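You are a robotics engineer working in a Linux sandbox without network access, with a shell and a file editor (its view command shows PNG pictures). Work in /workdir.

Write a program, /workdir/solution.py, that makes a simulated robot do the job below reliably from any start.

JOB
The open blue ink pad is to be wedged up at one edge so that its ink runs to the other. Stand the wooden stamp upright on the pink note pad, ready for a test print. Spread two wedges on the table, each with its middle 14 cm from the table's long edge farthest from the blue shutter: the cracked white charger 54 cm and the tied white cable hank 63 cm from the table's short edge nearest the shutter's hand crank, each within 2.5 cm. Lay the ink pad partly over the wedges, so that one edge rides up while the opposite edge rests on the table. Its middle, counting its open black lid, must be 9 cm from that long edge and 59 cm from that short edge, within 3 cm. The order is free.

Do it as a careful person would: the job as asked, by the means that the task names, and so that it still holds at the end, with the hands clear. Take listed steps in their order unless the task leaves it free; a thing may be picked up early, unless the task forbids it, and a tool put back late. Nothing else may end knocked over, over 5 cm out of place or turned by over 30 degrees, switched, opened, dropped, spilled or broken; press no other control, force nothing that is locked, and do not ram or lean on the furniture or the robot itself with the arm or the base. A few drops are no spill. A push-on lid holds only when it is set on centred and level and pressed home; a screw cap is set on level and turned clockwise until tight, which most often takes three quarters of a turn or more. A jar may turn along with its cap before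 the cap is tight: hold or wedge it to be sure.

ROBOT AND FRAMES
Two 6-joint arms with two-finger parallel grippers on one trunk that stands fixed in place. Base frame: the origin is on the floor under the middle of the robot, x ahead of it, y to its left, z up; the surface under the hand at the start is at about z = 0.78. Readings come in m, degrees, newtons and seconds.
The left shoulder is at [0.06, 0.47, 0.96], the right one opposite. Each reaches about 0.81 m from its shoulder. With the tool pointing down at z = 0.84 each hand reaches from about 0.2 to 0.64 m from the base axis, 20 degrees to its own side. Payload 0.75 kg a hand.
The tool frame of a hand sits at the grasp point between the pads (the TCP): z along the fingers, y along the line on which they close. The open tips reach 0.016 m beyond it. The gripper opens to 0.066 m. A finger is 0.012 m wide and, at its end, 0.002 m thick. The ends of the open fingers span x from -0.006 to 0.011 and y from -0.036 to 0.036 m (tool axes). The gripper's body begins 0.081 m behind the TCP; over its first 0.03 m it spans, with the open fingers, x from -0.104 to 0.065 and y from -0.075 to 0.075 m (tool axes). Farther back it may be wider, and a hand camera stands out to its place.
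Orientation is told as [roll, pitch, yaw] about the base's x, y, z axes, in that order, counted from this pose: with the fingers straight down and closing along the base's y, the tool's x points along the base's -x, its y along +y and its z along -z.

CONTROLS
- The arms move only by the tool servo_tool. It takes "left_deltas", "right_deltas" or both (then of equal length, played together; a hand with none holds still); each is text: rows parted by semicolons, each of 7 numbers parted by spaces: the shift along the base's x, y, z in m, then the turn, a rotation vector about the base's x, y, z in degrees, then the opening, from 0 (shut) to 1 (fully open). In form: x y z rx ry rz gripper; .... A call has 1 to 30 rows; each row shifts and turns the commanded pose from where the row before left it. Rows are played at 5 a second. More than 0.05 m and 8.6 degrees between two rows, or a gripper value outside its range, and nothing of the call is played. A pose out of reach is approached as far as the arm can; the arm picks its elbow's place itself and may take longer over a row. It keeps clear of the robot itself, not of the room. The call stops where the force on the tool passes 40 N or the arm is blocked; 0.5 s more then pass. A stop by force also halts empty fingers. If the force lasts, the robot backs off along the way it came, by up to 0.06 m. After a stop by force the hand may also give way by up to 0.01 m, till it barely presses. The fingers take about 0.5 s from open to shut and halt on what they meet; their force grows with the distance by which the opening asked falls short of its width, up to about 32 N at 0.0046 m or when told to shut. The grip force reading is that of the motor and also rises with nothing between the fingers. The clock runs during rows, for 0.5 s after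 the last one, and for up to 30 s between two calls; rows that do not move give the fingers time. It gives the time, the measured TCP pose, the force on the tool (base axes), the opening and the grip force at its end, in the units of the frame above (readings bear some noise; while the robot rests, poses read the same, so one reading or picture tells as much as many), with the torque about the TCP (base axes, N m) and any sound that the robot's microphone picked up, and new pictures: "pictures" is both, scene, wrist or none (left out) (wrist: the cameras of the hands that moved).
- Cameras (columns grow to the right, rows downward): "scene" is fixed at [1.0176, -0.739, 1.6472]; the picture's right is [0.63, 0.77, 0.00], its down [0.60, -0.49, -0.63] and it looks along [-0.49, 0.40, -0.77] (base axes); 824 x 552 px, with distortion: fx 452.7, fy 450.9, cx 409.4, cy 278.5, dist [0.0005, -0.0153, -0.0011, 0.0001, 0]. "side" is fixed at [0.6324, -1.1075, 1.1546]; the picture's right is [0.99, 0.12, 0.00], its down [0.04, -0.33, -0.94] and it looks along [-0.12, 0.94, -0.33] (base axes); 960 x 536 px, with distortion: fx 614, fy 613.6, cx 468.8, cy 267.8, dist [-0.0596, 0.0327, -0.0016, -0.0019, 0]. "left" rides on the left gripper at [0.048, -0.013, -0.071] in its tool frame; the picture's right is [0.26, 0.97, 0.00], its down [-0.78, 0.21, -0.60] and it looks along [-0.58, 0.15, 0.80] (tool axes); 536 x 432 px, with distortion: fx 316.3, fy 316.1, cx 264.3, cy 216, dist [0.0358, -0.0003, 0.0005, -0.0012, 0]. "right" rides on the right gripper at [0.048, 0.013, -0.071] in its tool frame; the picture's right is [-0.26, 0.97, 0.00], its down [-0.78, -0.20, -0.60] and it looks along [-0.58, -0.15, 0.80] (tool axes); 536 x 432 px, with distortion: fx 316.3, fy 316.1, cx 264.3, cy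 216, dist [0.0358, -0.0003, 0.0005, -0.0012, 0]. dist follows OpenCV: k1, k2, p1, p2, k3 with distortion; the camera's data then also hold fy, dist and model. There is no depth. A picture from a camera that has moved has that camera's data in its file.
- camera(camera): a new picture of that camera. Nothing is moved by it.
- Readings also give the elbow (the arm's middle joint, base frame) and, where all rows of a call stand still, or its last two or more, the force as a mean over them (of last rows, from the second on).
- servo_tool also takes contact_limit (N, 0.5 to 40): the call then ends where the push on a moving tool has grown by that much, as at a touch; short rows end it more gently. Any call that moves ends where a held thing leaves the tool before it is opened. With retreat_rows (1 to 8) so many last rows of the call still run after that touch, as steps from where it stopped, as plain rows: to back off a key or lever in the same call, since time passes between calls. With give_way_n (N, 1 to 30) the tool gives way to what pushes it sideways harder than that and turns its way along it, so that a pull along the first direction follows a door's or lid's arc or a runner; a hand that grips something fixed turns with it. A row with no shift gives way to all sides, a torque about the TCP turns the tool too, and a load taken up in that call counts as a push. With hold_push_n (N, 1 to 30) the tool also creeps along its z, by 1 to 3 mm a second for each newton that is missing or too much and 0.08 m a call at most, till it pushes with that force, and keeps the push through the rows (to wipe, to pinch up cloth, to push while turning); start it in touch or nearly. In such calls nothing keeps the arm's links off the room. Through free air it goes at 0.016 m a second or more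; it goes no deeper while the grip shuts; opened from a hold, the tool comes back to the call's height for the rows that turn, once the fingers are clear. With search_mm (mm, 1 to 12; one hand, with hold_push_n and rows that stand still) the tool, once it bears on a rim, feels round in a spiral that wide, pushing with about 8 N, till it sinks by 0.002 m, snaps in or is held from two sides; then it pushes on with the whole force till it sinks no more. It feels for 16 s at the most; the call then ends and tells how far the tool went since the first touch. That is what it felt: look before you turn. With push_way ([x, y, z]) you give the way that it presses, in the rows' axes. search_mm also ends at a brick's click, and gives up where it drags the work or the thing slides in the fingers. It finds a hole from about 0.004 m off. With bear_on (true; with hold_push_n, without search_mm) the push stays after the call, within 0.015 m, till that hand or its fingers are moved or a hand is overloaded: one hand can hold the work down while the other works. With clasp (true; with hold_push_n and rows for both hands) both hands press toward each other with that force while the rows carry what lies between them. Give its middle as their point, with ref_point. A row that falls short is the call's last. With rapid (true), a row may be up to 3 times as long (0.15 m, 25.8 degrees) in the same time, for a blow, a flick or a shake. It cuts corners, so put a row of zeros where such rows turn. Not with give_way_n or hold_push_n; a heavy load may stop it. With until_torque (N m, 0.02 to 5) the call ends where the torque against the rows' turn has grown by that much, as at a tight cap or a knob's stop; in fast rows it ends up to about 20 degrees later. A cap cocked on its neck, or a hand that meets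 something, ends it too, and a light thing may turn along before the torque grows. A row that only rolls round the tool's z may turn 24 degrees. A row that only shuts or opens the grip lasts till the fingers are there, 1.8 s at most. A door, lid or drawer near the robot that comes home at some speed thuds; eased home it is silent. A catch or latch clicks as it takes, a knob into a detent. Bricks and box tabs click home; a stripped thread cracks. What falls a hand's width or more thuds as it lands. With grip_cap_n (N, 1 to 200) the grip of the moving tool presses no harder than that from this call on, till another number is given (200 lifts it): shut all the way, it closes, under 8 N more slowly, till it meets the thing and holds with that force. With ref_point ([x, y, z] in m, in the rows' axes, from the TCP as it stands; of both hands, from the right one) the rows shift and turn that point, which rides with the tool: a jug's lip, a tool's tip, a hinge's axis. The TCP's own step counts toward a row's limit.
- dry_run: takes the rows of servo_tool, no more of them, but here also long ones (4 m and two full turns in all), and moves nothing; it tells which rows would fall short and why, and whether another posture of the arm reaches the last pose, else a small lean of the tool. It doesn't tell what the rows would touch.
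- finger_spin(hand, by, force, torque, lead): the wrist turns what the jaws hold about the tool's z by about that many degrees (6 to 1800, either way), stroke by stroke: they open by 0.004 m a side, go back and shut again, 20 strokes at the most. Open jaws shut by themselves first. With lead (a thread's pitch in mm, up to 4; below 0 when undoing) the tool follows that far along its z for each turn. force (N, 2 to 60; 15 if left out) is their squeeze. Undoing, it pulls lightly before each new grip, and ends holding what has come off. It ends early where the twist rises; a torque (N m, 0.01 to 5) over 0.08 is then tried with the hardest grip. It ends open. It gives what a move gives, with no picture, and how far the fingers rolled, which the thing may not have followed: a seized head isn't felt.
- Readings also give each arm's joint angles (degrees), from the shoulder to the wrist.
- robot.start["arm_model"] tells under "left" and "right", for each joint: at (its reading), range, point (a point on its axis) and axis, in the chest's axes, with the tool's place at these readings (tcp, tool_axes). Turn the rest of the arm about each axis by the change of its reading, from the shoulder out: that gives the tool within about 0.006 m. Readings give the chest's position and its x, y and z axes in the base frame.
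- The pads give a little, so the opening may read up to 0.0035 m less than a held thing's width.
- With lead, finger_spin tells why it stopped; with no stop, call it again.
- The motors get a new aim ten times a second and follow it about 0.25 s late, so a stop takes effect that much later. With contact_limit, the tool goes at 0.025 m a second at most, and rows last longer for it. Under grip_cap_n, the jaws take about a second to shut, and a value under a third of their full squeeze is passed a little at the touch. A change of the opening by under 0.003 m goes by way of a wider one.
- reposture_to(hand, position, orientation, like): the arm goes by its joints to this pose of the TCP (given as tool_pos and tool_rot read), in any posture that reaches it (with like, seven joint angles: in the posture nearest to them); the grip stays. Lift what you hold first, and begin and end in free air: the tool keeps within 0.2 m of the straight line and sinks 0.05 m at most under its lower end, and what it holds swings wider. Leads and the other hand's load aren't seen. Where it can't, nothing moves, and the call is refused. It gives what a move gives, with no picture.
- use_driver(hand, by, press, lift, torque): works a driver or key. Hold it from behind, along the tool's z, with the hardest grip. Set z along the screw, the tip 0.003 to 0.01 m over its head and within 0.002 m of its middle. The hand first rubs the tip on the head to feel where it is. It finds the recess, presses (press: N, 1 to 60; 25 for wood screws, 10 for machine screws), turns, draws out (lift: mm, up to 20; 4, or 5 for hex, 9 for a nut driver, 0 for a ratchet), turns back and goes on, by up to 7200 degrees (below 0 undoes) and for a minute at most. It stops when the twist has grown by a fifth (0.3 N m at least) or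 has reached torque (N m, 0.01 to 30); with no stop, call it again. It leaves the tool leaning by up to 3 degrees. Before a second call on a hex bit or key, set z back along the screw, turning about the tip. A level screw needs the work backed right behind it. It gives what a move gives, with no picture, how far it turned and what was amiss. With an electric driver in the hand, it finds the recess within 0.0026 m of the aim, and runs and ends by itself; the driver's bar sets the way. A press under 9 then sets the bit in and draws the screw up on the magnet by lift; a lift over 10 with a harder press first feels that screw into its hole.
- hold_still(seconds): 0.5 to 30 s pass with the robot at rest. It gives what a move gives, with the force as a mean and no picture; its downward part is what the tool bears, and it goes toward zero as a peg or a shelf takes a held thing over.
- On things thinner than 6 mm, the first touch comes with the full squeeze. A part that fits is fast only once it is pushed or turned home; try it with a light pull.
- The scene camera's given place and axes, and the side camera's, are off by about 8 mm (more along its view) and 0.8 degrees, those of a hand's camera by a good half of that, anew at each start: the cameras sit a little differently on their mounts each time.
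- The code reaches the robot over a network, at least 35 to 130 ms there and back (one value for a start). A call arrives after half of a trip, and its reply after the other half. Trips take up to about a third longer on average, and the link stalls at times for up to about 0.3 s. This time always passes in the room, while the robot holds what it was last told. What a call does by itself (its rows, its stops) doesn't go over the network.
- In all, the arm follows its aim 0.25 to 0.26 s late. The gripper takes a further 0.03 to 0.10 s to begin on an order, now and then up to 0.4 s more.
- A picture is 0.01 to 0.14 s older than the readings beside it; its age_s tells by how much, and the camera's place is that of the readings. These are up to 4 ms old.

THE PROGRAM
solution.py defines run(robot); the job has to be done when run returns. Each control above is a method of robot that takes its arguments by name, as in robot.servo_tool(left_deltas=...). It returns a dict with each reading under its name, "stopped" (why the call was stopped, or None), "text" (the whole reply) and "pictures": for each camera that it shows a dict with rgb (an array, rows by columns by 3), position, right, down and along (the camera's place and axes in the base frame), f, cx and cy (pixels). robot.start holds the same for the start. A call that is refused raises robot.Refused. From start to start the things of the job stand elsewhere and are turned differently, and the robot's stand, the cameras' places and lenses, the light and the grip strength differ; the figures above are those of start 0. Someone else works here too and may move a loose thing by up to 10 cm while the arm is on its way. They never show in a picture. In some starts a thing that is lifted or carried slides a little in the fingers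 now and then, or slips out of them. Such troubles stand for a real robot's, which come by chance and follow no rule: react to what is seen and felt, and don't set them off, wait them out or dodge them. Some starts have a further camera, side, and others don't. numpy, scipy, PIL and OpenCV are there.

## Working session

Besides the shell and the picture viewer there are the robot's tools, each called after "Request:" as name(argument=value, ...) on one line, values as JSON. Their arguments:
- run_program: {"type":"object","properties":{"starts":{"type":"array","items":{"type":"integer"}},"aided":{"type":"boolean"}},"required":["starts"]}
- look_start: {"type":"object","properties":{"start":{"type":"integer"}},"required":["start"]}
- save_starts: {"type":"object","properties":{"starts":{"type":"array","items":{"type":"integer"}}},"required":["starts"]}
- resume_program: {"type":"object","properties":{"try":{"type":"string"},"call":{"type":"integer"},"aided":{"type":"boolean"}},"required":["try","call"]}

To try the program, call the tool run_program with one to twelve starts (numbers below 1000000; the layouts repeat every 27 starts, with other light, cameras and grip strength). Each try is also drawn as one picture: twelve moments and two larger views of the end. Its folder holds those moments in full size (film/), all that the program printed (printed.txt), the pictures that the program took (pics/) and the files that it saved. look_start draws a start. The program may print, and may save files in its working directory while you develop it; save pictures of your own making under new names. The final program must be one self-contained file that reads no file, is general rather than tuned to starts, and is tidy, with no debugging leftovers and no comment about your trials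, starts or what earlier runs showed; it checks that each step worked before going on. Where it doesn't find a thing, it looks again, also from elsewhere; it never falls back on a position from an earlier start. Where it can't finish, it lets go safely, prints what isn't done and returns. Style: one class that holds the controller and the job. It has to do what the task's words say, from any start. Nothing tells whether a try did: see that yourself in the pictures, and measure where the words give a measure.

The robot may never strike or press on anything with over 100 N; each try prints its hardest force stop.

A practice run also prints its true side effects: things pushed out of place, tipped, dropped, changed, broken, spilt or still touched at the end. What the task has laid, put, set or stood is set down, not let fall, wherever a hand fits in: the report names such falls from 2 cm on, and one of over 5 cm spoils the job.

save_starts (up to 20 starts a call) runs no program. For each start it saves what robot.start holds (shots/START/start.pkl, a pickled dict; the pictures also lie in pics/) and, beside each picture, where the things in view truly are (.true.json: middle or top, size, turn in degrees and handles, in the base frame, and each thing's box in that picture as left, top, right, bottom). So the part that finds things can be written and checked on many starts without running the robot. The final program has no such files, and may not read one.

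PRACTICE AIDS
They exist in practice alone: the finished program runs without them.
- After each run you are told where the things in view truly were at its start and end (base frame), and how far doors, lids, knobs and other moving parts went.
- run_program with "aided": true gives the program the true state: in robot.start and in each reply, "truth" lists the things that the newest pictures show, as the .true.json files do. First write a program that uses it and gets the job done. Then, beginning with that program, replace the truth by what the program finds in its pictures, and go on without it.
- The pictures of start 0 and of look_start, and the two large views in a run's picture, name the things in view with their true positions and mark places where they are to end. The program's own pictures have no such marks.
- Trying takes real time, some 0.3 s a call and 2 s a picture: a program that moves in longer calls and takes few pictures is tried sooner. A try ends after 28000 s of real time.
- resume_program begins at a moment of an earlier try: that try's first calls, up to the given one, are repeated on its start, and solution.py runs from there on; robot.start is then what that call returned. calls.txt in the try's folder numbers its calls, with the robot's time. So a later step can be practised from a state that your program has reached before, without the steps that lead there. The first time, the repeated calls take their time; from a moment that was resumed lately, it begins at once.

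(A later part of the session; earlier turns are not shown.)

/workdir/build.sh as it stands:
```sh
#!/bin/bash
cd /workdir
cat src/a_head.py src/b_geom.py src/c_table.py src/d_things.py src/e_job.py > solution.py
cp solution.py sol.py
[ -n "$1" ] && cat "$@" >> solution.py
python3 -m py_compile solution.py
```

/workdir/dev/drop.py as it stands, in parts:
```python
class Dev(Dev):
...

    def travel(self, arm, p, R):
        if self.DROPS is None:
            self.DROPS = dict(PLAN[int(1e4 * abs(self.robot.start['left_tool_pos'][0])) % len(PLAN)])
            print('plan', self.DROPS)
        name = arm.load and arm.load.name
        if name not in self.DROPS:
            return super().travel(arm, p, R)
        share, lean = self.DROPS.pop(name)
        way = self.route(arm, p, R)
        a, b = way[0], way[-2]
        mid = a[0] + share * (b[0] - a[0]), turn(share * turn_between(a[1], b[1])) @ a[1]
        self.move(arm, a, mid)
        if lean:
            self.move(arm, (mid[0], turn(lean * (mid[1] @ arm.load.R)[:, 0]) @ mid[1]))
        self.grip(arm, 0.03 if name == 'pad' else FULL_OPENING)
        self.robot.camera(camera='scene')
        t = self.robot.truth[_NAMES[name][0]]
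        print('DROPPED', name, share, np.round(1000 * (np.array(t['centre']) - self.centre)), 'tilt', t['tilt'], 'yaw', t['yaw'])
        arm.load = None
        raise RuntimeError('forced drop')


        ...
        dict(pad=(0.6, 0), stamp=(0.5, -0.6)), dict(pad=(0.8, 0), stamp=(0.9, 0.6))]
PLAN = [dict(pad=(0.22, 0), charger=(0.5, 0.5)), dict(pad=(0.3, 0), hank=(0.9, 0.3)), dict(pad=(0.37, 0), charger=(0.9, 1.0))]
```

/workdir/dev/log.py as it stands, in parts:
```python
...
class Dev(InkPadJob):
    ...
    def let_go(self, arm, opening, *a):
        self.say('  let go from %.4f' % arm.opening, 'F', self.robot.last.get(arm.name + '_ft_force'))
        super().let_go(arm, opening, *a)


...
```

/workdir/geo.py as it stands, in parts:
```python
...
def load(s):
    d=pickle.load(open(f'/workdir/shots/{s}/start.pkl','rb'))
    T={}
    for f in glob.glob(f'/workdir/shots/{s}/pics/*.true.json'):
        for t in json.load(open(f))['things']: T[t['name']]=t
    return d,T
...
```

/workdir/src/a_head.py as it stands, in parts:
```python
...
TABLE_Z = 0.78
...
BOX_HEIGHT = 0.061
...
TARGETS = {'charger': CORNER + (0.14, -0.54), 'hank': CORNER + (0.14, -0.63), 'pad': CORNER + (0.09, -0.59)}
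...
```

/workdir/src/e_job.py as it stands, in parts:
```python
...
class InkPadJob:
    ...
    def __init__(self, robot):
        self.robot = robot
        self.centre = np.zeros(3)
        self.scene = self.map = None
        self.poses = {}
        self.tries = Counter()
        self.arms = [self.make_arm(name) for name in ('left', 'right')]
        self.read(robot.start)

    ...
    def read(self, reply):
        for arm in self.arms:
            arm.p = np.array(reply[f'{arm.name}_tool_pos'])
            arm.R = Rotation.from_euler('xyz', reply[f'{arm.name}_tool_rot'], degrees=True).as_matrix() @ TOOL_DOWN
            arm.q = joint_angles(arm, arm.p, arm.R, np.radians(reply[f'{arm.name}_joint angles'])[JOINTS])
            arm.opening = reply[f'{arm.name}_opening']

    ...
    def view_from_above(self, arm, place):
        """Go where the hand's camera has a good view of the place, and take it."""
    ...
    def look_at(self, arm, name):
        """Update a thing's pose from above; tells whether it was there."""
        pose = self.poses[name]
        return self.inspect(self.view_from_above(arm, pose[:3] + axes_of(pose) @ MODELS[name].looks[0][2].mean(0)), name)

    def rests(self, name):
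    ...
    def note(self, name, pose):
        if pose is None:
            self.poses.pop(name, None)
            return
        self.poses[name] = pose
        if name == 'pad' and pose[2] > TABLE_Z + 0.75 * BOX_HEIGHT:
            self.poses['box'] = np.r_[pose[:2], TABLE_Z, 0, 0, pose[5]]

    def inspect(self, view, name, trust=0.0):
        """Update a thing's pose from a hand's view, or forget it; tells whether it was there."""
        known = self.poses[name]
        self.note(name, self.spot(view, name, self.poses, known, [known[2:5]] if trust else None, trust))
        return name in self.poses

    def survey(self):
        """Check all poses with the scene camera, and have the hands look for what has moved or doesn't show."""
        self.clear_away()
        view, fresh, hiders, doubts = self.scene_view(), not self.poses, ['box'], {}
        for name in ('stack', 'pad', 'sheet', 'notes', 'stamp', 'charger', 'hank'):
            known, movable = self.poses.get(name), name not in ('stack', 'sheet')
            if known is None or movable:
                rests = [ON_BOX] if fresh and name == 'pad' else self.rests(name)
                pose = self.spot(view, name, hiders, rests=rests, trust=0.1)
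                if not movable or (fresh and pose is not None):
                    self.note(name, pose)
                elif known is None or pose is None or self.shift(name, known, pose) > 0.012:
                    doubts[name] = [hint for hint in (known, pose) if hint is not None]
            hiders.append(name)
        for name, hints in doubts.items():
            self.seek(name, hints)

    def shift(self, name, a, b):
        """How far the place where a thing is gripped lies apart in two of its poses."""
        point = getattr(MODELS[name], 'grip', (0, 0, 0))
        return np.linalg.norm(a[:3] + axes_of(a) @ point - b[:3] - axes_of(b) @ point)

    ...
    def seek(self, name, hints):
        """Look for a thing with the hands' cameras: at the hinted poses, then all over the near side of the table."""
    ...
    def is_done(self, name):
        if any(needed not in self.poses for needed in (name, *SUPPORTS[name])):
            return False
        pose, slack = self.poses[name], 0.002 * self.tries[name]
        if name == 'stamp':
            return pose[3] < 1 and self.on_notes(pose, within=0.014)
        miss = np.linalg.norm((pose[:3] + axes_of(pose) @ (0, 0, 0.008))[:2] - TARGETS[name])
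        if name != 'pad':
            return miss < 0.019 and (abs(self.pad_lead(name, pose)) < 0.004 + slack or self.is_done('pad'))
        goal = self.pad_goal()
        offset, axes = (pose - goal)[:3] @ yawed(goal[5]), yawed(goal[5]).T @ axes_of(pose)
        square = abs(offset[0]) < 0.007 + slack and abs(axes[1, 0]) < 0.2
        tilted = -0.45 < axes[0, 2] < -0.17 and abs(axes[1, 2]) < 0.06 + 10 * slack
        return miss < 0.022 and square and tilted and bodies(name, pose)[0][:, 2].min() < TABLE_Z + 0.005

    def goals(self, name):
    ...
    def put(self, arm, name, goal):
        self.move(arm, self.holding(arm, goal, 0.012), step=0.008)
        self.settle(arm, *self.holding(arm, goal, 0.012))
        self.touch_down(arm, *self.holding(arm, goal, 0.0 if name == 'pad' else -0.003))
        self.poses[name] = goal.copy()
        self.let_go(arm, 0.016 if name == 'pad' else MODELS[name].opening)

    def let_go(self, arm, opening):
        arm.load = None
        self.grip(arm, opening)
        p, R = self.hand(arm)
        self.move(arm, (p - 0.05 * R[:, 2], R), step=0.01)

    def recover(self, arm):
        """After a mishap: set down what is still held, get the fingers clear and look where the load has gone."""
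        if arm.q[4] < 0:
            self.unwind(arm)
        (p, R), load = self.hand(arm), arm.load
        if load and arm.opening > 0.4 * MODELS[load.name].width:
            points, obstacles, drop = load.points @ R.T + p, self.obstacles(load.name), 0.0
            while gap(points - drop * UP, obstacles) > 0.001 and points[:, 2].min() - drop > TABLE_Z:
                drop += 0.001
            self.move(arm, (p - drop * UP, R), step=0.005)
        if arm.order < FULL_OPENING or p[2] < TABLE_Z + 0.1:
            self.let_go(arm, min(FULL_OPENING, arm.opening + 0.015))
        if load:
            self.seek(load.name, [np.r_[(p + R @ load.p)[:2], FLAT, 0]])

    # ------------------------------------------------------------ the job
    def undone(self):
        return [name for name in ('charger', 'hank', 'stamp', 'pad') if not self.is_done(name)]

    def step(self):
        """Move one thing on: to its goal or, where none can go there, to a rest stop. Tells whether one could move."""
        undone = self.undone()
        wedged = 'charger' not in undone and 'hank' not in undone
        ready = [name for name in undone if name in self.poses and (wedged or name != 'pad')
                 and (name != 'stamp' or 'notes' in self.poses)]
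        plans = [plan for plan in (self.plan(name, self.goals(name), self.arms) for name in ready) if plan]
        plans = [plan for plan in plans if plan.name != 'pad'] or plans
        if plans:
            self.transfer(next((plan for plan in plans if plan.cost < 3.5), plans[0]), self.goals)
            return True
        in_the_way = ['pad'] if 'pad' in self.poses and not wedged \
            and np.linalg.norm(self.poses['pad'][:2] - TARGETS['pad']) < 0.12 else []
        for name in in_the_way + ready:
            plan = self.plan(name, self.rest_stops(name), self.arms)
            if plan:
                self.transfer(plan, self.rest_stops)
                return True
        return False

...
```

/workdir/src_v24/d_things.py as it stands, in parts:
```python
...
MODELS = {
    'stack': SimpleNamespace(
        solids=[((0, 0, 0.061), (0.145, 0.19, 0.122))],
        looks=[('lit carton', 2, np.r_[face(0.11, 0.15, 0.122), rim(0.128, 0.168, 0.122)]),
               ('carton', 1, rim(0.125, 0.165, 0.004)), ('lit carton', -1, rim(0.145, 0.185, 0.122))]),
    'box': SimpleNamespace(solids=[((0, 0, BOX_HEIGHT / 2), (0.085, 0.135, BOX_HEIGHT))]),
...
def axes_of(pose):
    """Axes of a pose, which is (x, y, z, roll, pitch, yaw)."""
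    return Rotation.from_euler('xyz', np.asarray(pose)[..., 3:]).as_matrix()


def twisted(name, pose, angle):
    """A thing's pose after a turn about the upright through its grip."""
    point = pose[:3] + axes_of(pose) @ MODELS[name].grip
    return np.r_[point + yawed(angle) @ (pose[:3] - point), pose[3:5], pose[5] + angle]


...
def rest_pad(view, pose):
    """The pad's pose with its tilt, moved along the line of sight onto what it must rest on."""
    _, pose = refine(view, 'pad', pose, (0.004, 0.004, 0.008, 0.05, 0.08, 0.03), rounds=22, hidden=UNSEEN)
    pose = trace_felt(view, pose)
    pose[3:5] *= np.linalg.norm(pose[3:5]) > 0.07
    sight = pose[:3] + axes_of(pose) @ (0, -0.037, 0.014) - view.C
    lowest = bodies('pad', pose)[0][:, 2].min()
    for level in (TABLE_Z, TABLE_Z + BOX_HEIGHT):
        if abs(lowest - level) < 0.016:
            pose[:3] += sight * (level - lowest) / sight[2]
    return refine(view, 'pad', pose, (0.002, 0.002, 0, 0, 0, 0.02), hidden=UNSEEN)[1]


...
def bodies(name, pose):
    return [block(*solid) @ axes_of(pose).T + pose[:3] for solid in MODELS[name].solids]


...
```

View /workdir/v/m.png

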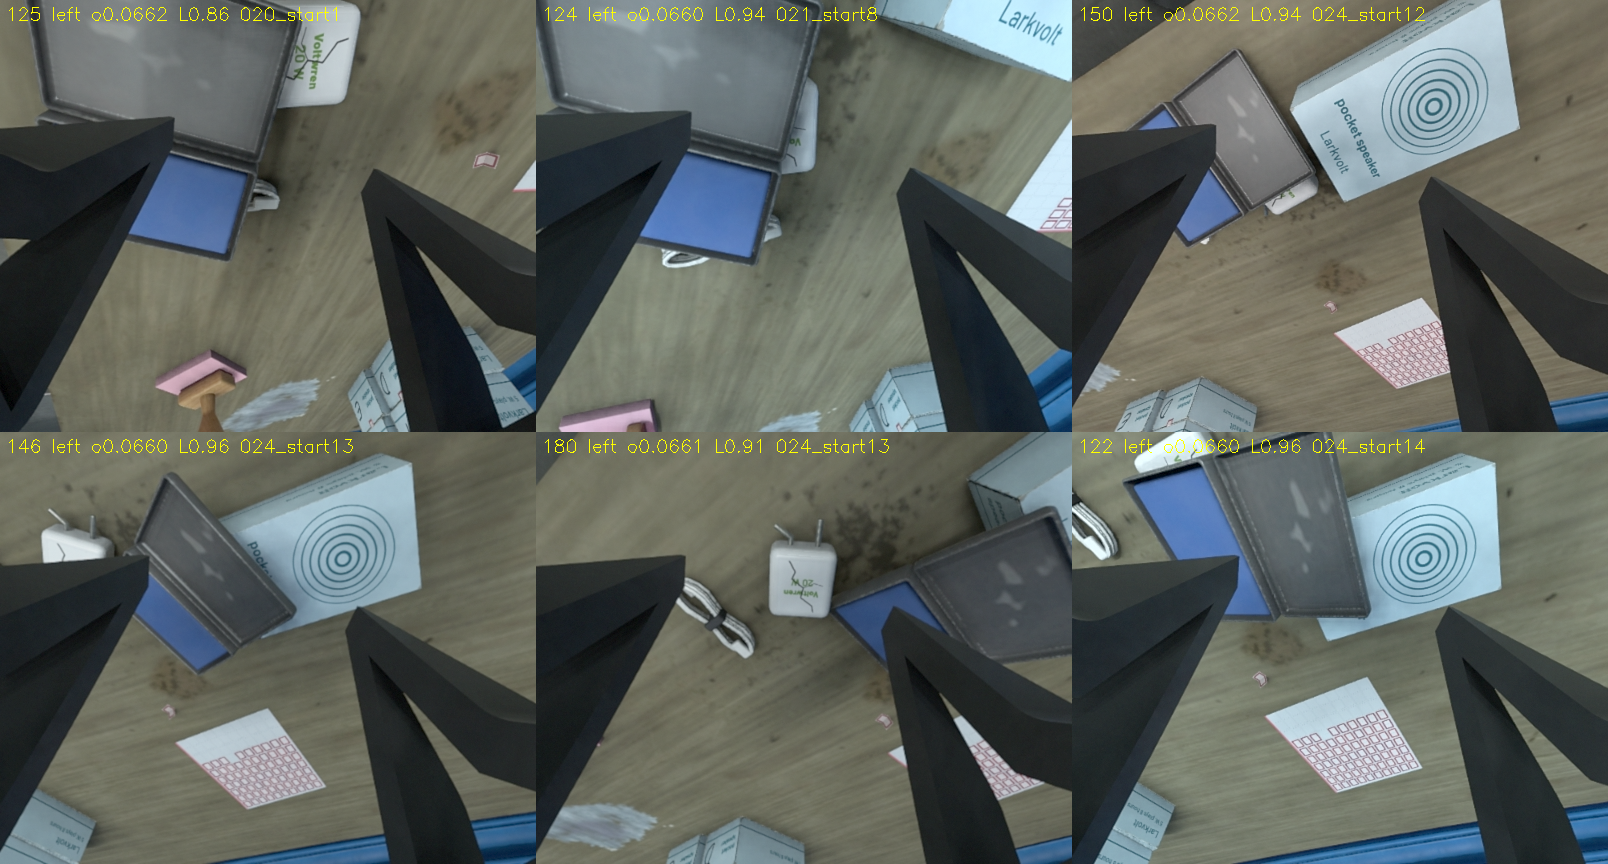

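```bash
cd /workdir && grep -H "^Looking again" runs/01[6-9]*/log.txt runs/020*/log.txt | cut -c1-120; sed -n '/DROPPED pad/,$p' runs/024_start12/log.txt | cut -c1-170
```

```text
runs/016_start3/log.txt:Looking again, because the fingers missed the hank.
runs/016_start6/log.txt:Looking again, because the hank has moved.
runs/016_start9/log.txt:Looking again, because the charger has moved.
runs/017_start15/log.txt:Looking again, because row 1 steps farther than a row can; nothing moved.
runs/017_start15/log.txt:Looking again, because the fingers missed the hank.
runs/017_start16/log.txt:Looking again, because the charger has moved.
runs/017_start17/log.txt:Looking again, because the stamp has moved.
runs/017_start19/log.txt:Looking again, because the charger has moved.
runs/017_start20/log.txt:Looking again, because the fingers missed the pad.
runs/017_start21/log.txt:Looking again, because the hank is not where it was.
runs/017_start22/log.txt:Looking again, because the right arm stopped: stopped in row 2 (right hand): the held thing lef
runs/017_start23/log.txt:Looking again, because the hank is not where it was.
runs/018_start25/log.txt:Looking again, because the fingers missed the hank.
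runs/018_start5/log.txt:Looking again, because it found no way there; nothing moved.
runs/018_start5/log.txt:Looking again, because the hank has moved.
runs/019_start18/log.txt:Looking again, because the right arm stopped: stopped in row 7 (right hand): the held thing lef
runs/019_start18/log.txt:Looking again, because the right arm stopped: stopped in row 2 (right hand): the held thing lef
runs/020_start1/log.txt:Looking again, because the charger has moved.
runs/020_start18/log.txt:Looking again, because the right arm stopped: stopped in row 10 (right hand): the held thing le
runs/020_start18/log.txt:Looking again, because the right arm stopped: stopped in row 11 (right hand): the held thing le
runs/020_start18/log.txt:Looking again, because the left arm stopped: stopped in row 3 (left hand): the force on the too
DROPPED pad 0.37 [-283.   35.  804.] tilt 18 yaw 6.0
Looking again, because forced drop.
[143 363s]   let go from 0.0300 F None
[148 372s]   spot scene pad 0.60/0.60 -285 43 23 r-0 p-16 y6 | err 1 1 -1 y-0 tilt18 
[148 372s]   spot scene hank 0.55/0.55 -248 -49 8 r0 p0 y-154 | err -1 -2 -0 y180 tilt0 
[150 380s]   spot hand pad -0.38/-0.32 None loc 0.94
[152 386s]   spot hand pad 0.65/0.85 -285 42 23 r-0 p-16 y6 | err 1 -0 -1 y0 tilt18 loc 0.89
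[154 391s]   spot hand hank 0.12/0.64 -250 -23 8 r0 p0 y9 | err -3 24 -0 y-17 tilt0 loc 0.88
[154 391s] survey pad -285 42 23 r-0 p-16 y6 | err 1 -0 -1 y0 tilt18 undone ['pad']
[156 395s]   spot hand charger 0.08/0.63 -234 68 13 r0 p0 y-84 | err -1 -3 -0 y0 tilt0 loc 0.89
[156 395s]   spot hand hank 0.10/0.63 -250 -25 8 r0 p0 y9 | err -3 22 -0 y-17 tilt0 loc 0.89
[158 400s]   spot hand pad 0.64/0.84 -285 42 23 r0 p-16 y6 | err 1 0 -1 y0 tilt18 loc 0.89
[158 400s] pick pad left skew 0 lean 16 roll 16 [ 53.  29.  95. -17.  46. -21.]
[160 407s]   spot hand pad 0.33/0.73 -286 42 23 r0 p-16 y5 | err 0 -0 -1 y-1 tilt18 loc 0.90
[163 413s]   descend empty x1 from [-8.  0. 23.] err [ 1. -2.  5.] [-0.1 -0.3 -0.4] F [-10.0, 11.7, 10.0]
[166 417s]   held 0.0023
[168 423s] put pad -291 24 23 r0 p-16 y6 
[170 427s]   descend pad x1 from [ 0. -0.  9.] err [-0.  0.  4.] [-0.4 -0.5  0. ] F [2.9, -2.4, 6.4]
[171 428s]   let go from 0.0023 F [6.4, -10.5, -1.7]
[176 437s]   spot hand pad 0.66/0.83 -292 24 23 r-0 p-16 y7 | err 1 1 1 y0 tilt15 loc 0.89
[178 444s] survey  undone []
The job is done.
cpu 130 s, robot 444 s, calls 178
SCORE charger 10,-1 z13 t0 y-84 | hank -7,-27 z8 t0 y26 | stamp -2,2 z49 t0 y-60 | pad -3,3 z22 t15 y7
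```

```bash
cd /workdir && python3 - <<'EOF'
p='src/e_job.py'; s=open(p).read()
def rep(a,b):
    global s
    assert s.count(a)==1,a
    s=s.replace(a,b)
rep("""        self.tries = Counter()
""","""        self.tries = Counter()
        self.pad_strayed = False
""")
rep('''        """Update a thing's pose from above; tells whether it was there."""
        pose = self.poses[name]
        return self.inspect(self.view_from_above(arm, pose[:3] + axes_of(pose) @ MODELS[name].looks[0][2].mean(0)), name)
''','''        """Update a thing's pose from above, aiming anew while it shows elsewhere; tells whether it was there."""
        for _ in range(3):
            aim = landmark(name, self.poses[name])
            if not self.inspect(self.view_from_above(arm, aim), name):
                return False
            if np.linalg.norm(landmark(name, self.poses[name]) - aim) < 0.03:
                break
        return True
''')
rep("""        if name == 'pad' and pose[2] > TABLE_Z + 0.75 * BOX_HEIGHT:
""","""        if name == 'pad' and pose[2] > TABLE_Z + 0.75 * BOX_HEIGHT and not self.pad_strayed:
""")
rep("""                elif known is None or pose is None or self.shift(name, known, pose) > 0.012:
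                    doubts[name] = [hint for hint in (known, pose) if hint is not None]
""","""                elif known is None or pose is None:
                    doubts[name] = [hint for hint in (known, pose) if hint is not None]
                elif self.shift(name, known, pose) > 0.012:
                    doubts[name] = [known, pose] if self.shift(name, known, pose) > 0.05 else [pose, known]
""")
rep("""        return miss < 0.022 and square and tilted and bodies(name, pose)[0][:, 2].min() < TABLE_Z + 0.005
""","""        footed = bodies(name, pose)[0][:, 2].min() < TABLE_Z + 0.005
        return miss < 0.022 and square and tilted and footed and not self.pad_strayed
""")
rep("""        self.poses[name] = goal.copy()
""","""        self.poses[name] = goal.copy()
        self.pad_strayed &= name != 'pad'
""")
rep("""        if load:
            self.seek(""","""        if load:
            self.pad_strayed |= load.name == 'pad'
            self.seek(""")
rep('''        undone = self.undone()
        wedged = 'charger' not in undone and 'hank' not in undone
''','''        undone = self.undone()
        covered = 'pad' in self.poses and np.linalg.norm(self.poses['pad'][:2] - TARGETS['pad']) < 0.12
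        wedged = 'charger' not in undone and 'hank' not in undone and not (covered and self.pad_strayed)
''')
rep('''        in_the_way = ['pad'] if 'pad' in self.poses and not wedged \\
            and np.linalg.norm(self.poses['pad'][:2] - TARGETS['pad']) < 0.12 else []
        for name in in_the_way + ready:
''','''        for name in (['pad'] if covered and not wedged else []) + ready:
''')
open(p,'w').write(s)
p='src/d_things.py'; s=open(p).read()
rep('''def twisted(name''','''def landmark(name, pose):
    """The middle of what shows best of a thing."""
    return pose[:3] + axes_of(pose) @ MODELS[name].looks[0][2].mean(0)


def twisted(name''')
rep('''    for level in (TABLE_Z, TABLE_Z + BOX_HEIGHT):
        if abs(lowest - level) < 0.016:
            pose[:3] += sight * (level - lowest) / sight[2]
''','''    level = TABLE_Z + BOX_HEIGHT * (lowest > TABLE_Z + BOX_HEIGHT / 2)
    if lowest < TABLE_Z or abs(lowest - level) < 0.016:
        pose[:3] += sight * (level - lowest) / sight[2]
''')
rep("sight = pose[:3] + axes_of(pose) @ (0, -0.037, 0.014) - view.C","sight = landmark('pad', pose) - view.C")
open(p,'w').write(s)
EOF
./build.sh dev/log.py dev/drop.py
```

```text
(no output)
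```

```bash
cd /workdir && python3 - <<'EOF'
p='dev/drop.py'; s=open(p).read()
s=s.replace("""        arm.load = None
        raise""","""        arm.opening, real = 0.0, arm.opening
        self.fake = True
        raise""")
s=s.replace("""    def travel(self""","""    def let_go(self, arm, opening):
        if getattr(self, 'fake', False):
            opening, self.fake = arm.order, False
        super().let_go(arm, opening)

    def travel(self""")
s=s[:s.index("PLAN = [dict(pad=(0.22")]+"PLAN = [dict(pad=(0.22, 0)), dict(pad=(0.3, 0)), dict(pad=(0.37, 0))]\n"
open(p,'w').write(s)
EOF
./build.sh dev/log.py dev/drop.py
```

```text
(no output)
```

Request:
run_program(starts=[3,12,13,14,19], aided=true)

```text
start 3: the program ran to its end; ended at 294 s after 120 calls; force stops 0; side effects: none; picture: runs/025_start3/film.png
truly, at the start (base frame, m): rubber stamp middle [0.355, -0.043, 0.819], turned -77.0 degrees; sticky notes middle [0.277, -0.016, 0.785], turned 84.0 degrees; cracked wall charger middle [0.582, 0.033, 0.793], turned -82.0 degrees; packing table top [0.58, 0.1, 0.78], turned -90.0 degrees; tied cable hank middle [0.529, 0.218, 0.788], turned -90.0 degrees; ink pad middle [0.4, 0.425, 0.849], turned 0.0 degrees; flap of the unsealed speaker box middle [0.4, 0.36, 0.812], turned to 0.0 degrees (shut 0.0, open 70.0); unsealed speaker box middle [0.4, 0.425, 0.811], turned 0.0 degrees; curled stray label middle [0.538, 0.128, 0.78], turned 115.0 degrees; seal label middle [0.607, -0.182, 0.899], turned 94.0 degrees; seal end of the sealed speaker box marked f middle [0.611, -0.182, 0.903], turned to 90.0 degrees (shut 0.0, open 90.0); label sheet middle [0.606, 0.175, 0.78], turned -83.0 degrees; end of the label in the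 first column of the first  middle [0.642, 0.242, 0.781], turned to -0.0 degrees (shut 0.0, open 90.0); flap of the sealed speaker box marked f middle [0.608, -0.181, 0.874], turned to -0.0 degrees (shut 0.0, open 70.0); end of the label in the second column of the first middle [0.644, 0.228, 0.781], turned to -0.0 degrees (shut 0.0, open 90.0); label in the first column of the first row middle [0.651, 0.243, 0.781], turned -83.0 degrees
truly, at the end (base frame, m): rubber stamp middle [0.276, -0.017, 0.829], turned -91.0 degrees; sticky notes middle [0.277, -0.016, 0.785], turned 84.0 degrees; cracked wall charger middle [0.346, 0.172, 0.793], turned 7.0 degrees; packing table top [0.58, 0.1, 0.78], turned -90.0 degrees; tied cable hank middle [0.33, 0.079, 0.788], turned -84.0 degrees; ink pad middle [0.285, 0.124, 0.802], turned 6.0 degrees; unsealed speaker box middle [0.4, 0.425, 0.811], turned 0.0 degrees; seal end of the loosely sealed speaker box middle [0.607, -0.271, 0.907], turned to 22.0 degrees (shut 0.0, open 90.0); seal label middle [0.605, -0.271, 0.899], turned 95.0 degrees; flap of the loosely sealed speaker box middle [0.607, -0.272, 0.874], turned to -0.0 degrees (shut 0.0, open 70.0); seal label middle [0.607, -0.182, 0.899], turned 94.0 degrees; seal end of the sealed speaker box marked f middle [0.611, -0.182, 0.903], turned to 90.0 degrees (shut 0.0, open 90.0); seal label middle [0.607, -0.269, 0.837], turned 96.0 degrees; flap of the sealed speaker box marked f middle [0.608, -0.181, 0.874], turned to -0.0 degrees (shut 0.0, open 70.0); flap of the sealed speaker box marked e middle [0.608, -0.266, 0.812], turned to 0.0 degrees (shut 0.0, open 70.0)
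truly, parts that move: flap of the unsealed speaker box turns from 0 (shut) to 70 (open) degrees: 0 at the start, 0 to 0 on the way, 0 at the end; seal end of the sealed speaker box marked f turns from 0 (shut) to 90 (open) degrees: 90 at the start, 90 to 90 on the way, 90 at the end; end of the label in the first column of the first  turns from 0 (shut) to 90 (open) degrees: -0 at the start, -0 to -0 on the way, -0 at the end; flap of the sealed speaker box marked f turns from 0 (shut) to 70 (open) degrees: -0 at the start, -0 to -0 on the way, -0 at the end; end of the label in the second column of the first turns from 0 (shut) to 90 (open) degrees: -0 at the start, -0 to -0 on the way, -0 at the end; seal end of the loosely sealed speaker box turns from 0 (shut) to 90 (open) degrees: 22 at the start, 22 to 22 on the way, 22 at the end; flap of the sealed speaker box marked d turns from 0 (shut) to 70 (open) degrees: 0 at the start, 0 to 0 on the way, 0 at the end; flap of the loosely sealed speaker box turns from 0 (shut) to 70 (open) degrees: -0 at the start, -0 to -0 on the way, -0 at the end
plan {'pad': (0.37, 0)}
DROPPED pad 0.37 [-213.  209.  821.] tilt 28 yaw 0.0
Looking again, because forced drop.
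The job is done.
cpu 89 s, robot 288 s, calls 119
SCORE charger 6,2 z13 t0 y-83 | hank -10,-1 z8 t0 y6 | stamp -1,-1 z49 t0 y-91 | pad -5,4 z22 t15 y6

start 12: the program ran to its end; ended at 440 s after 151 calls; force stops 0; side effects: none; picture: runs/025_start12/film.png
truly, at the start (base frame, m): rubber stamp middle [0.518, -0.332, 0.819], turned -27.0 degrees; sticky notes middle [0.364, -0.378, 0.785], turned 121.0 degrees; cracked wall charger middle [0.401, -0.144, 0.793], turned -118.0 degrees; packing table top [0.63, 0.05, 0.78], turned -90.0 degrees; tied cable hank middle [0.539, -0.122, 0.788], turned -90.0 degrees; ink pad middle [0.373, 0.235, 0.849], turned 0.0 degrees; flap of the unsealed speaker box middle [0.371, 0.185, 0.812], turned to 0.0 degrees (shut 0.0, open 70.0); unsealed speaker box middle [0.371, 0.25, 0.811], turned 0.0 degrees; seal label middle [0.657, -0.232, 0.899], turned 94.0 degrees; seal end of the sealed speaker box marked f middle [0.661, -0.232, 0.903], turned to 90.0 degrees (shut 0.0, open 90.0); flap of the sealed speaker box marked f middle [0.658, -0.231, 0.874], turned to -0.0 degrees (shut 0.0, open 70.0); seal end of the loosely sealed speaker box middle [0.657, -0.321, 0.907], turned to 22.0 degrees (shut 0.0, open 90.0); seal label middle [0.655, -0.321, 0.899], turned 95.0 degrees; curled stray label middle [0.588, 0.078, 0.78], turned 115.0 degrees; curled stray label end middle [0.594, 0.081, 0.784], turned to -64.0 degrees (shut 0.0, open 90.0); seal label middle [0.657, -0.229, 0.837], turned 97.0 degrees
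truly, at the end (base frame, m): rubber stamp middle [0.364, -0.378, 0.829], turned -59.0 degrees; sticky notes middle [0.364, -0.378, 0.785], turned 121.0 degrees; cracked wall charger middle [0.396, 0.121, 0.793], turned 5.0 degrees; packing table top [0.63, 0.05, 0.78], turned -90.0 degrees; tied cable hank middle [0.381, 0.031, 0.788], turned -85.0 degrees; ink pad middle [0.36, 0.165, 0.842], turned 7.0 degrees; unsealed speaker box middle [0.371, 0.25, 0.811], turned 0.0 degrees; flap of the unsealed speaker box middle [0.371, 0.185, 0.812], turned to 0.0 degrees (shut 0.0, open 70.0); seal end of the loosely sealed speaker box middle [0.657, -0.321, 0.907], turned to 22.0 degrees (shut 0.0, open 90.0); seal label middle [0.655, -0.321, 0.899], turned 95.0 degrees; flap of the loosely sealed speaker box middle [0.657, -0.322, 0.874], turned to -0.0 degrees (shut 0.0, open 70.0)
truly, parts that move: flap of the unsealed speaker box turns from 0 (shut) to 70 (open) degrees: 0 at the start, 0 to 0 on the way, 0 at the end; seal end of the sealed speaker box marked f turns from 0 (shut) to 90 (open) degrees: 90 at the start, 90 to 90 on the way, 90 at the end; flap of the sealed speaker box marked f turns from 0 (shut) to 70 (open) degrees: -0 at the start, -0 to -0 on the way, -0 at the end; seal end of the loosely sealed speaker box turns from 0 (shut) to 90 (open) degrees: 22 at the start, 22 to 22 on the way, 22 at the end; curled stray label end turns from 0 (shut) to 90 (open) degrees: -64 at the start, -64 to -64 on the way, -64 at the end; flap of the loosely sealed speaker box turns from 0 (shut) to 70 (open) degrees: -0 at the start, -0 to -0 on the way, -0 at the end; flap of the sealed speaker box marked d turns from 0 (shut) to 70 (open) degrees: 0 at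 the start, 0 to 0 on the way, 0 at the end; second strip of backing paper turns from 0 (shut) to 100 (open) degrees: -4 at the start, -4 to -4 on the way, -4 at the end
plan {'pad': (0.37, 0)}
Looking again, because the charger is not where it was.
Looking again, because the left arm has not followed.
Looking again, because the left arm has not followed.
Looking again, because the left arm has not followed.
Looking again, because the left arm has not followed.
Looking again, because the left arm has not followed.
Looking again, because the left arm has not followed.
Looking again, because the left arm has not followed.
Looking again, because the left arm has not followed.
DROPPED pad 0.37 [-267.  108.  842.] tilt 24 yaw 7.0
Looking again, because forced drop.
Not done: pad.
cpu 143 s, robot 440 s, calls 150
SCORE charger 6,1 z13 t0 y-85 | hank -9,1 z8 t0 y5 | stamp 0,0 z49 t0 y-59 | pad 20,95 z62 t24 y7

start 13: the program ran to its end; ended at 510 s after 196 calls; force stops 0; side effects: none; picture: runs/025_start13/film.png
truly, at the start (base frame, m): rubber stamp middle [0.599, -0.317, 0.819], turned 96.0 degrees; sticky notes middle [0.373, -0.25, 0.785], turned 151.0 degrees; cracked wall charger middle [0.508, -0.09, 0.793], turned 113.0 degrees; packing table top [0.63, 0.0, 0.78], turned -90.0 degrees; tied cable hank middle [0.61, -0.037, 0.788], turned -90.0 degrees; ink pad middle [0.45, 0.243, 0.849], turned 0.0 degrees; seal label middle [0.657, -0.282, 0.899], turned 94.0 degrees; seal end of the sealed speaker box marked f middle [0.661, -0.282, 0.903], turned to 90.0 degrees (shut 0.0, open 90.0); flap of the unsealed speaker box middle [0.45, 0.178, 0.812], turned to 0.0 degrees (shut 0.0, open 70.0); flap of the sealed speaker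 box marked f middle [0.658, -0.281, 0.874], turned to -0.0 degrees (shut 0.0, open 70.0); seal end of the loosely sealed speaker box middle [0.657, -0.371, 0.907], turned to 22.0 degrees (shut 0.0, open 90.0); seal label middle [0.655, -0.371, 0.899], turned 95.0 degrees; seal label middle [0.657, -0.279, 0.837], turned 97.0 degrees; flap of the loosely sealed speaker box middle [0.657, -0.372, 0.874], turned to -0.0 degrees (shut 0.0, open 70.0); unsealed speaker box middle [0.45, 0.243, 0.811], turned 0.0 degrees; flap of the sealed speaker box marked d middle [0.659, -0.28, 0.812], turned to 0.0 degrees (shut 0.0, open 70.0)
truly, at the end (base frame, m): rubber stamp middle [0.373, -0.25, 0.829], turned 151.0 degrees; sticky notes middle [0.373, -0.25, 0.785], turned 151.0 degrees; cracked wall charger middle [0.396, 0.074, 0.793], turned -174.0 degrees; packing table top [0.63, 0.0, 0.78], turned -90.0 degrees; tied cable hank middle [0.382, -0.019, 0.788], turned -85.0 degrees; ink pad middle [0.336, 0.025, 0.802], turned -173.0 degrees; unsealed speaker box middle [0.45, 0.243, 0.811], turned 0.0 degrees; flap of the unsealed speaker box middle [0.45, 0.178, 0.812], turned to 0.0 degrees (shut 0.0, open 70.0)
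truly, parts that move: seal end of the sealed speaker box marked f turns from 0 (shut) to 90 (open) degrees: 90 at the start, 90 to 90 on the way, 90 at the end; flap of the unsealed speaker box turns from 0 (shut) to 70 (open) degrees: 0 at the start, 0 to 0 on the way, 0 at the end; flap of the sealed speaker box marked f turns from 0 (shut) to 70 (open) degrees: -0 at the start, -0 to -0 on the way, -0 at the end; seal end of the loosely sealed speaker box turns from 0 (shut) to 90 (open) degrees: 22 at the start, 22 to 22 on the way, 22 at the end; flap of the loosely sealed speaker box turns from 0 (shut) to 70 (open) degrees: -0 at the start, -0 to -0 on the way, -0 at the end; flap of the sealed speaker box marked d turns from 0 (shut) to 70 (open) degrees: 0 at the start, 0 to 0 on the way, 0 at the end; curled stray label end turns from 0 (shut) to 90 (open) degrees: -64 at the start, -64 to -64 on the way, -64 at the end; second strip of backing paper turns from 0 (shut) to 100 (open) degrees: -4 at the start, -4 to -4 on the way, -4 at the end
plan {'pad': (0.22, 0)}
  [16] STOP stopped in row 8 (right hand): the held thing left the tool; the commanded pose is now the measured one
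Looking again, because the right arm stopped: stopped in row 8 (right hand): the held thing left the tool; the commanded pose is now the measured one.
  [37] STOP stopped in row 11 (right hand): the held thing left the tool; the commanded pose is now the measured one
Looking again, because the right arm stopped: stopped in row 11 (right hand): the held thing left the tool; the commanded pose is now the measured one
DROPPED pad 0.22 [-207.  202.  849.] tilt 0 yaw 1.0
Looking again, because forced drop.
The job is done.
cpu 158 s, robot 503 s, calls 195
SCORE charger 6,4 z13 t0 y-264 | hank -8,1 z8 t0 y5 | stamp 0,0 z49 t0 y151 | pad -4,5 z22 t16 y-173

start 14: the program ran to its end; ended at 436 s after 176 calls; force stops 1, the hardest at 40 N; side effects: none; picture: runs/025_start14/film.png
truly, at the start (base frame, m): rubber stamp middle [0.492, -0.348, 0.819], turned 8.0 degrees; sticky notes middle [0.35, -0.3, 0.785], turned 167.0 degrees; cracked wall charger middle [0.473, -0.168, 0.793], turned 6.0 degrees; packing table top [0.58, 0.05, 0.78], turned -90.0 degrees; tied cable hank middle [0.369, -0.102, 0.788], turned -90.0 degrees; ink pad middle [0.439, 0.25, 0.849], turned 0.0 degrees; flap of the unsealed speaker box middle [0.439, 0.185, 0.812], turned to 0.0 degrees (shut 0.0, open 70.0); unsealed speaker box middle [0.439, 0.25, 0.811], turned 0.0 degrees; curled stray label middle [0.538, 0.078, 0.78], turned 115.0 degrees; curled stray label end middle [0.544, 0.081, 0.784], turned to -64.0 degrees (shut 0.0, open 90.0); seal label middle [0.607, -0.232, 0.899], turned 94.0 degrees; seal end of the sealed speaker box marked f middle [0.611, -0.232, 0.903], turned to 90.0 degrees (shut 0.0, open 90.0); flap of the sealed speaker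 box marked f middle [0.608, -0.231, 0.874], turned to -0.0 degrees (shut 0.0, open 70.0); label sheet middle [0.606, 0.125, 0.78], turned -83.0 degrees; seal end of the loosely sealed speaker box middle [0.607, -0.321, 0.907], turned to 22.0 degrees (shut 0.0, open 90.0); seal label middle [0.605, -0.321, 0.899], turned 95.0 degrees
truly, at the end (base frame, m): rubber stamp middle [0.349, -0.301, 0.829], turned -18.0 degrees; sticky notes middle [0.35, -0.3, 0.785], turned 167.0 degrees; cracked wall charger middle [0.343, 0.122, 0.793], turned 5.0 degrees; packing table top [0.58, 0.05, 0.78], turned -90.0 degrees; tied cable hank middle [0.332, 0.03, 0.788], turned -85.0 degrees; ink pad middle [0.285, 0.071, 0.803], turned 9.0 degrees; unsealed speaker box middle [0.439, 0.25, 0.811], turned 0.0 degrees; flap of the unsealed speaker box middle [0.439, 0.185, 0.812], turned to -0.0 degrees (shut 0.0, open 70.0); seal end of the loosely sealed speaker box middle [0.607, -0.321, 0.907], turned to 22.0 degrees (shut 0.0, open 90.0); seal label middle [0.605, -0.321, 0.899], turned 95.0 degrees; flap of the loosely sealed speaker box middle [0.607, -0.322, 0.874], turned to -0.0 degrees (shut 0.0, open 70.0); seal label middle [0.607, -0.232, 0.899], turned 94.0 degrees; seal end of the sealed speaker box marked f middle [0.611, -0.232, 0.903], turned to 90.0 degrees (shut 0.0, open 90.0); flap of the sealed speaker box marked f middle [0.608, -0.231, 0.874], turned to -0.0 degrees (shut 0.0, open 70.0); seal label middle [0.607, -0.319, 0.837], turned 96.0 degrees; seal label middle [0.607, -0.229, 0.837], turned 97.0 degrees
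truly, parts that move: flap of the unsealed speaker box turns from 0 (shut) to 70 (open) degrees: 0 at the start, 0 to 0 on the way, -0 at the end; curled stray label end turns from 0 (shut) to 90 (open) degrees: -64 at the start, -64 to -64 on the way, -64 at the end; seal end of the sealed speaker box marked f turns from 0 (shut) to 90 (open) degrees: 90 at the start, 90 to 90 on the way, 90 at the end; flap of the sealed speaker box marked f turns from 0 (shut) to 70 (open) degrees: -0 at the start, -0 to -0 on the way, -0 at the end; seal end of the loosely sealed speaker box turns from 0 (shut) to 90 (open) degrees: 22 at the start, 22 to 22 on the way, 22 at the end; flap of the loosely sealed speaker box turns from 0 (shut) to 70 (open) degrees: -0 at the start, -0 to -0 on the way, -0 at the end; flap of the sealed speaker box marked d turns from 0 (shut) to 70 (open) degrees: 0 at the start, 0 to 0 on the way, 0 at the end; second strip of backing paper turns from 0 (shut) to 100 (open) degrees: -4 at the start, -4 to -4 on the way, -4 at the end
plan {'pad': (0.37, 0)}
DROPPED pad 0.37 [-172.   31.  806.] tilt 12 yaw -4.0
Looking again, because forced drop.
  [119] STOP stopped in row 3 (left hand): the force on the tool passed its limit at 40 N (the readings are from after the stop); the commanded pose i
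Looking again, because the left arm stopped: stopped in row 3 (left hand): the force on the tool passed its limit at 40 N (the readings are from after
The job is done.
cpu 134 s, robot 430 s, calls 175
SCORE charger 3,2 z13 t0 y-85 | hank -8,0 z8 t0 y5 | stamp -1,-1 z49 t0 y-18 | pad -5,1 z23 t15 y9

start 19: the program ran to its end; ended at 544 s after 214 calls; force stops 0; side effects: none; picture: runs/025_start19/film.png
truly, at the start (base frame, m): rubber stamp middle [0.494, -0.29, 0.819], turned 132.0 degrees; sticky notes middle [0.341, -0.185, 0.785], turned 111.0 degrees; cracked wall charger middle [0.487, -0.103, 0.793], turned -98.0 degrees; packing table top [0.58, 0.1, 0.78], turned -90.0 degrees; tied cable hank middle [0.519, 0.045, 0.788], turned -90.0 degrees; ink pad middle [0.444, 0.3, 0.849], turned 0.0 degrees; flap of the unsealed speaker box middle [0.444, 0.235, 0.812], turned to 0.0 degrees (shut 0.0, open 70.0); unsealed speaker box middle [0.444, 0.3, 0.811], turned 0.0 degrees; curled stray label end middle [0.544, 0.131, 0.784], turned to -64.0 degrees (shut 0.0, open 90.0); curled stray label middle [0.538, 0.128, 0.78], turned 115.0 degrees; seal label middle [0.607, -0.182, 0.899], turned 94.0 degrees; seal end of the sealed speaker box marked f middle [0.611, -0.182, 0.903], turned to 90.0 degrees (shut 0.0, open 90.0); flap of the sealed speaker box marked f middle [0.608, -0.181, 0.874], turned to -0.0 degrees (shut 0.0, open 70.0); label sheet middle [0.606, 0.175, 0.78], turned -83.0 degrees; seal end of the loosely sealed speaker box middle [0.607, -0.271, 0.907], turned to 22.0 degrees (shut 0.0, open 90.0); seal label middle [0.607, -0.179, 0.837], turned 97.0 degrees
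truly, at the end (base frame, m): rubber stamp middle [0.34, -0.186, 0.829], turned 111.0 degrees; sticky notes middle [0.341, -0.185, 0.785], turned 111.0 degrees; cracked wall charger middle [0.349, 0.176, 0.793], turned -2.0 degrees; packing table top [0.58, 0.1, 0.78], turned -90.0 degrees; tied cable hank middle [0.328, 0.081, 0.788], turned -85.0 degrees; ink pad middle [0.288, 0.123, 0.803], turned -177.0 degrees; unsealed speaker box middle [0.444, 0.3, 0.811], turned 0.0 degrees; flap of the unsealed speaker box middle [0.444, 0.235, 0.812], turned to 0.0 degrees (shut 0.0, open 70.0); seal end of the loosely sealed speaker box middle [0.607, -0.271, 0.907], turned to 22.0 degrees (shut 0.0, open 90.0); seal label middle [0.605, -0.271, 0.899], turned 95.0 degrees; flap of the loosely sealed speaker box middle [0.607, -0.272, 0.874], turned to -0.0 degrees (shut 0.0, open 70.0); seal label middle [0.607, -0.182, 0.899], turned 94.0 degrees; seal label middle [0.607, -0.269, 0.837], turned 96.0 degrees; seal end of the sealed speaker box marked f middle [0.611, -0.182, 0.903], turned to 90.0 degrees (shut 0.0, open 90.0); curled stray label middle [0.538, 0.128, 0.78], turned 115.0 degrees; curled stray label end middle [0.544, 0.131, 0.784], turned to -67.3 degrees (shut 0.0, open 90.0)
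truly, parts that move: flap of the unsealed speaker box turns from 0 (shut) to 70 (open) degrees: 0 at the start, 0 to 0 on the way, 0 at the end; curled stray label end turns from 0 (shut) to 90 (open) degrees: -64 at the start, -68.2 to -63.9 on the way, -67.3 at the end; seal end of the sealed speaker box marked f turns from 0 (shut) to 90 (open) degrees: 90 at the start, 90 to 90 on the way, 90 at the end; flap of the sealed speaker box marked f turns from 0 (shut) to 70 (open) degrees: -0 at the start, -0 to -0 on the way, -0 at the end; seal end of the loosely sealed speaker box turns from 0 (shut) to 90 (open) degrees: 22 at the start, 22 to 22 on the way, 22 at the end; flap of the loosely sealed speaker box turns from 0 (shut) to 70 (open) degrees: -0 at the start, -0 to -0 on the way, -0 at the end; flap of the sealed speaker box marked d turns from 0 (shut) to 70 (open) degrees: 0 at the start, 0 to 0 on the way, 0 at the end; flap of the sealed speaker box marked e turns from 0 (shut) to 70 (open) degrees: 0 at the start, 0 to 0 on the way, 0 at the end
plan {'pad': (0.3, 0)}
DROPPED pad 0.3 [-185.  131.  853.] tilt 22 yaw 3.0
Looking again, because forced drop.
Looking again, because the fingers missed the pad.
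The job is done.
cpu 176 s, robot 538 s, calls 213
SCORE charger 9,6 z13 t0 y-92 | hank -12,1 z8 t0 y5 | stamp -1,-1 z49 t0 y111 | pad -2,3 z23 t16 y-177
```

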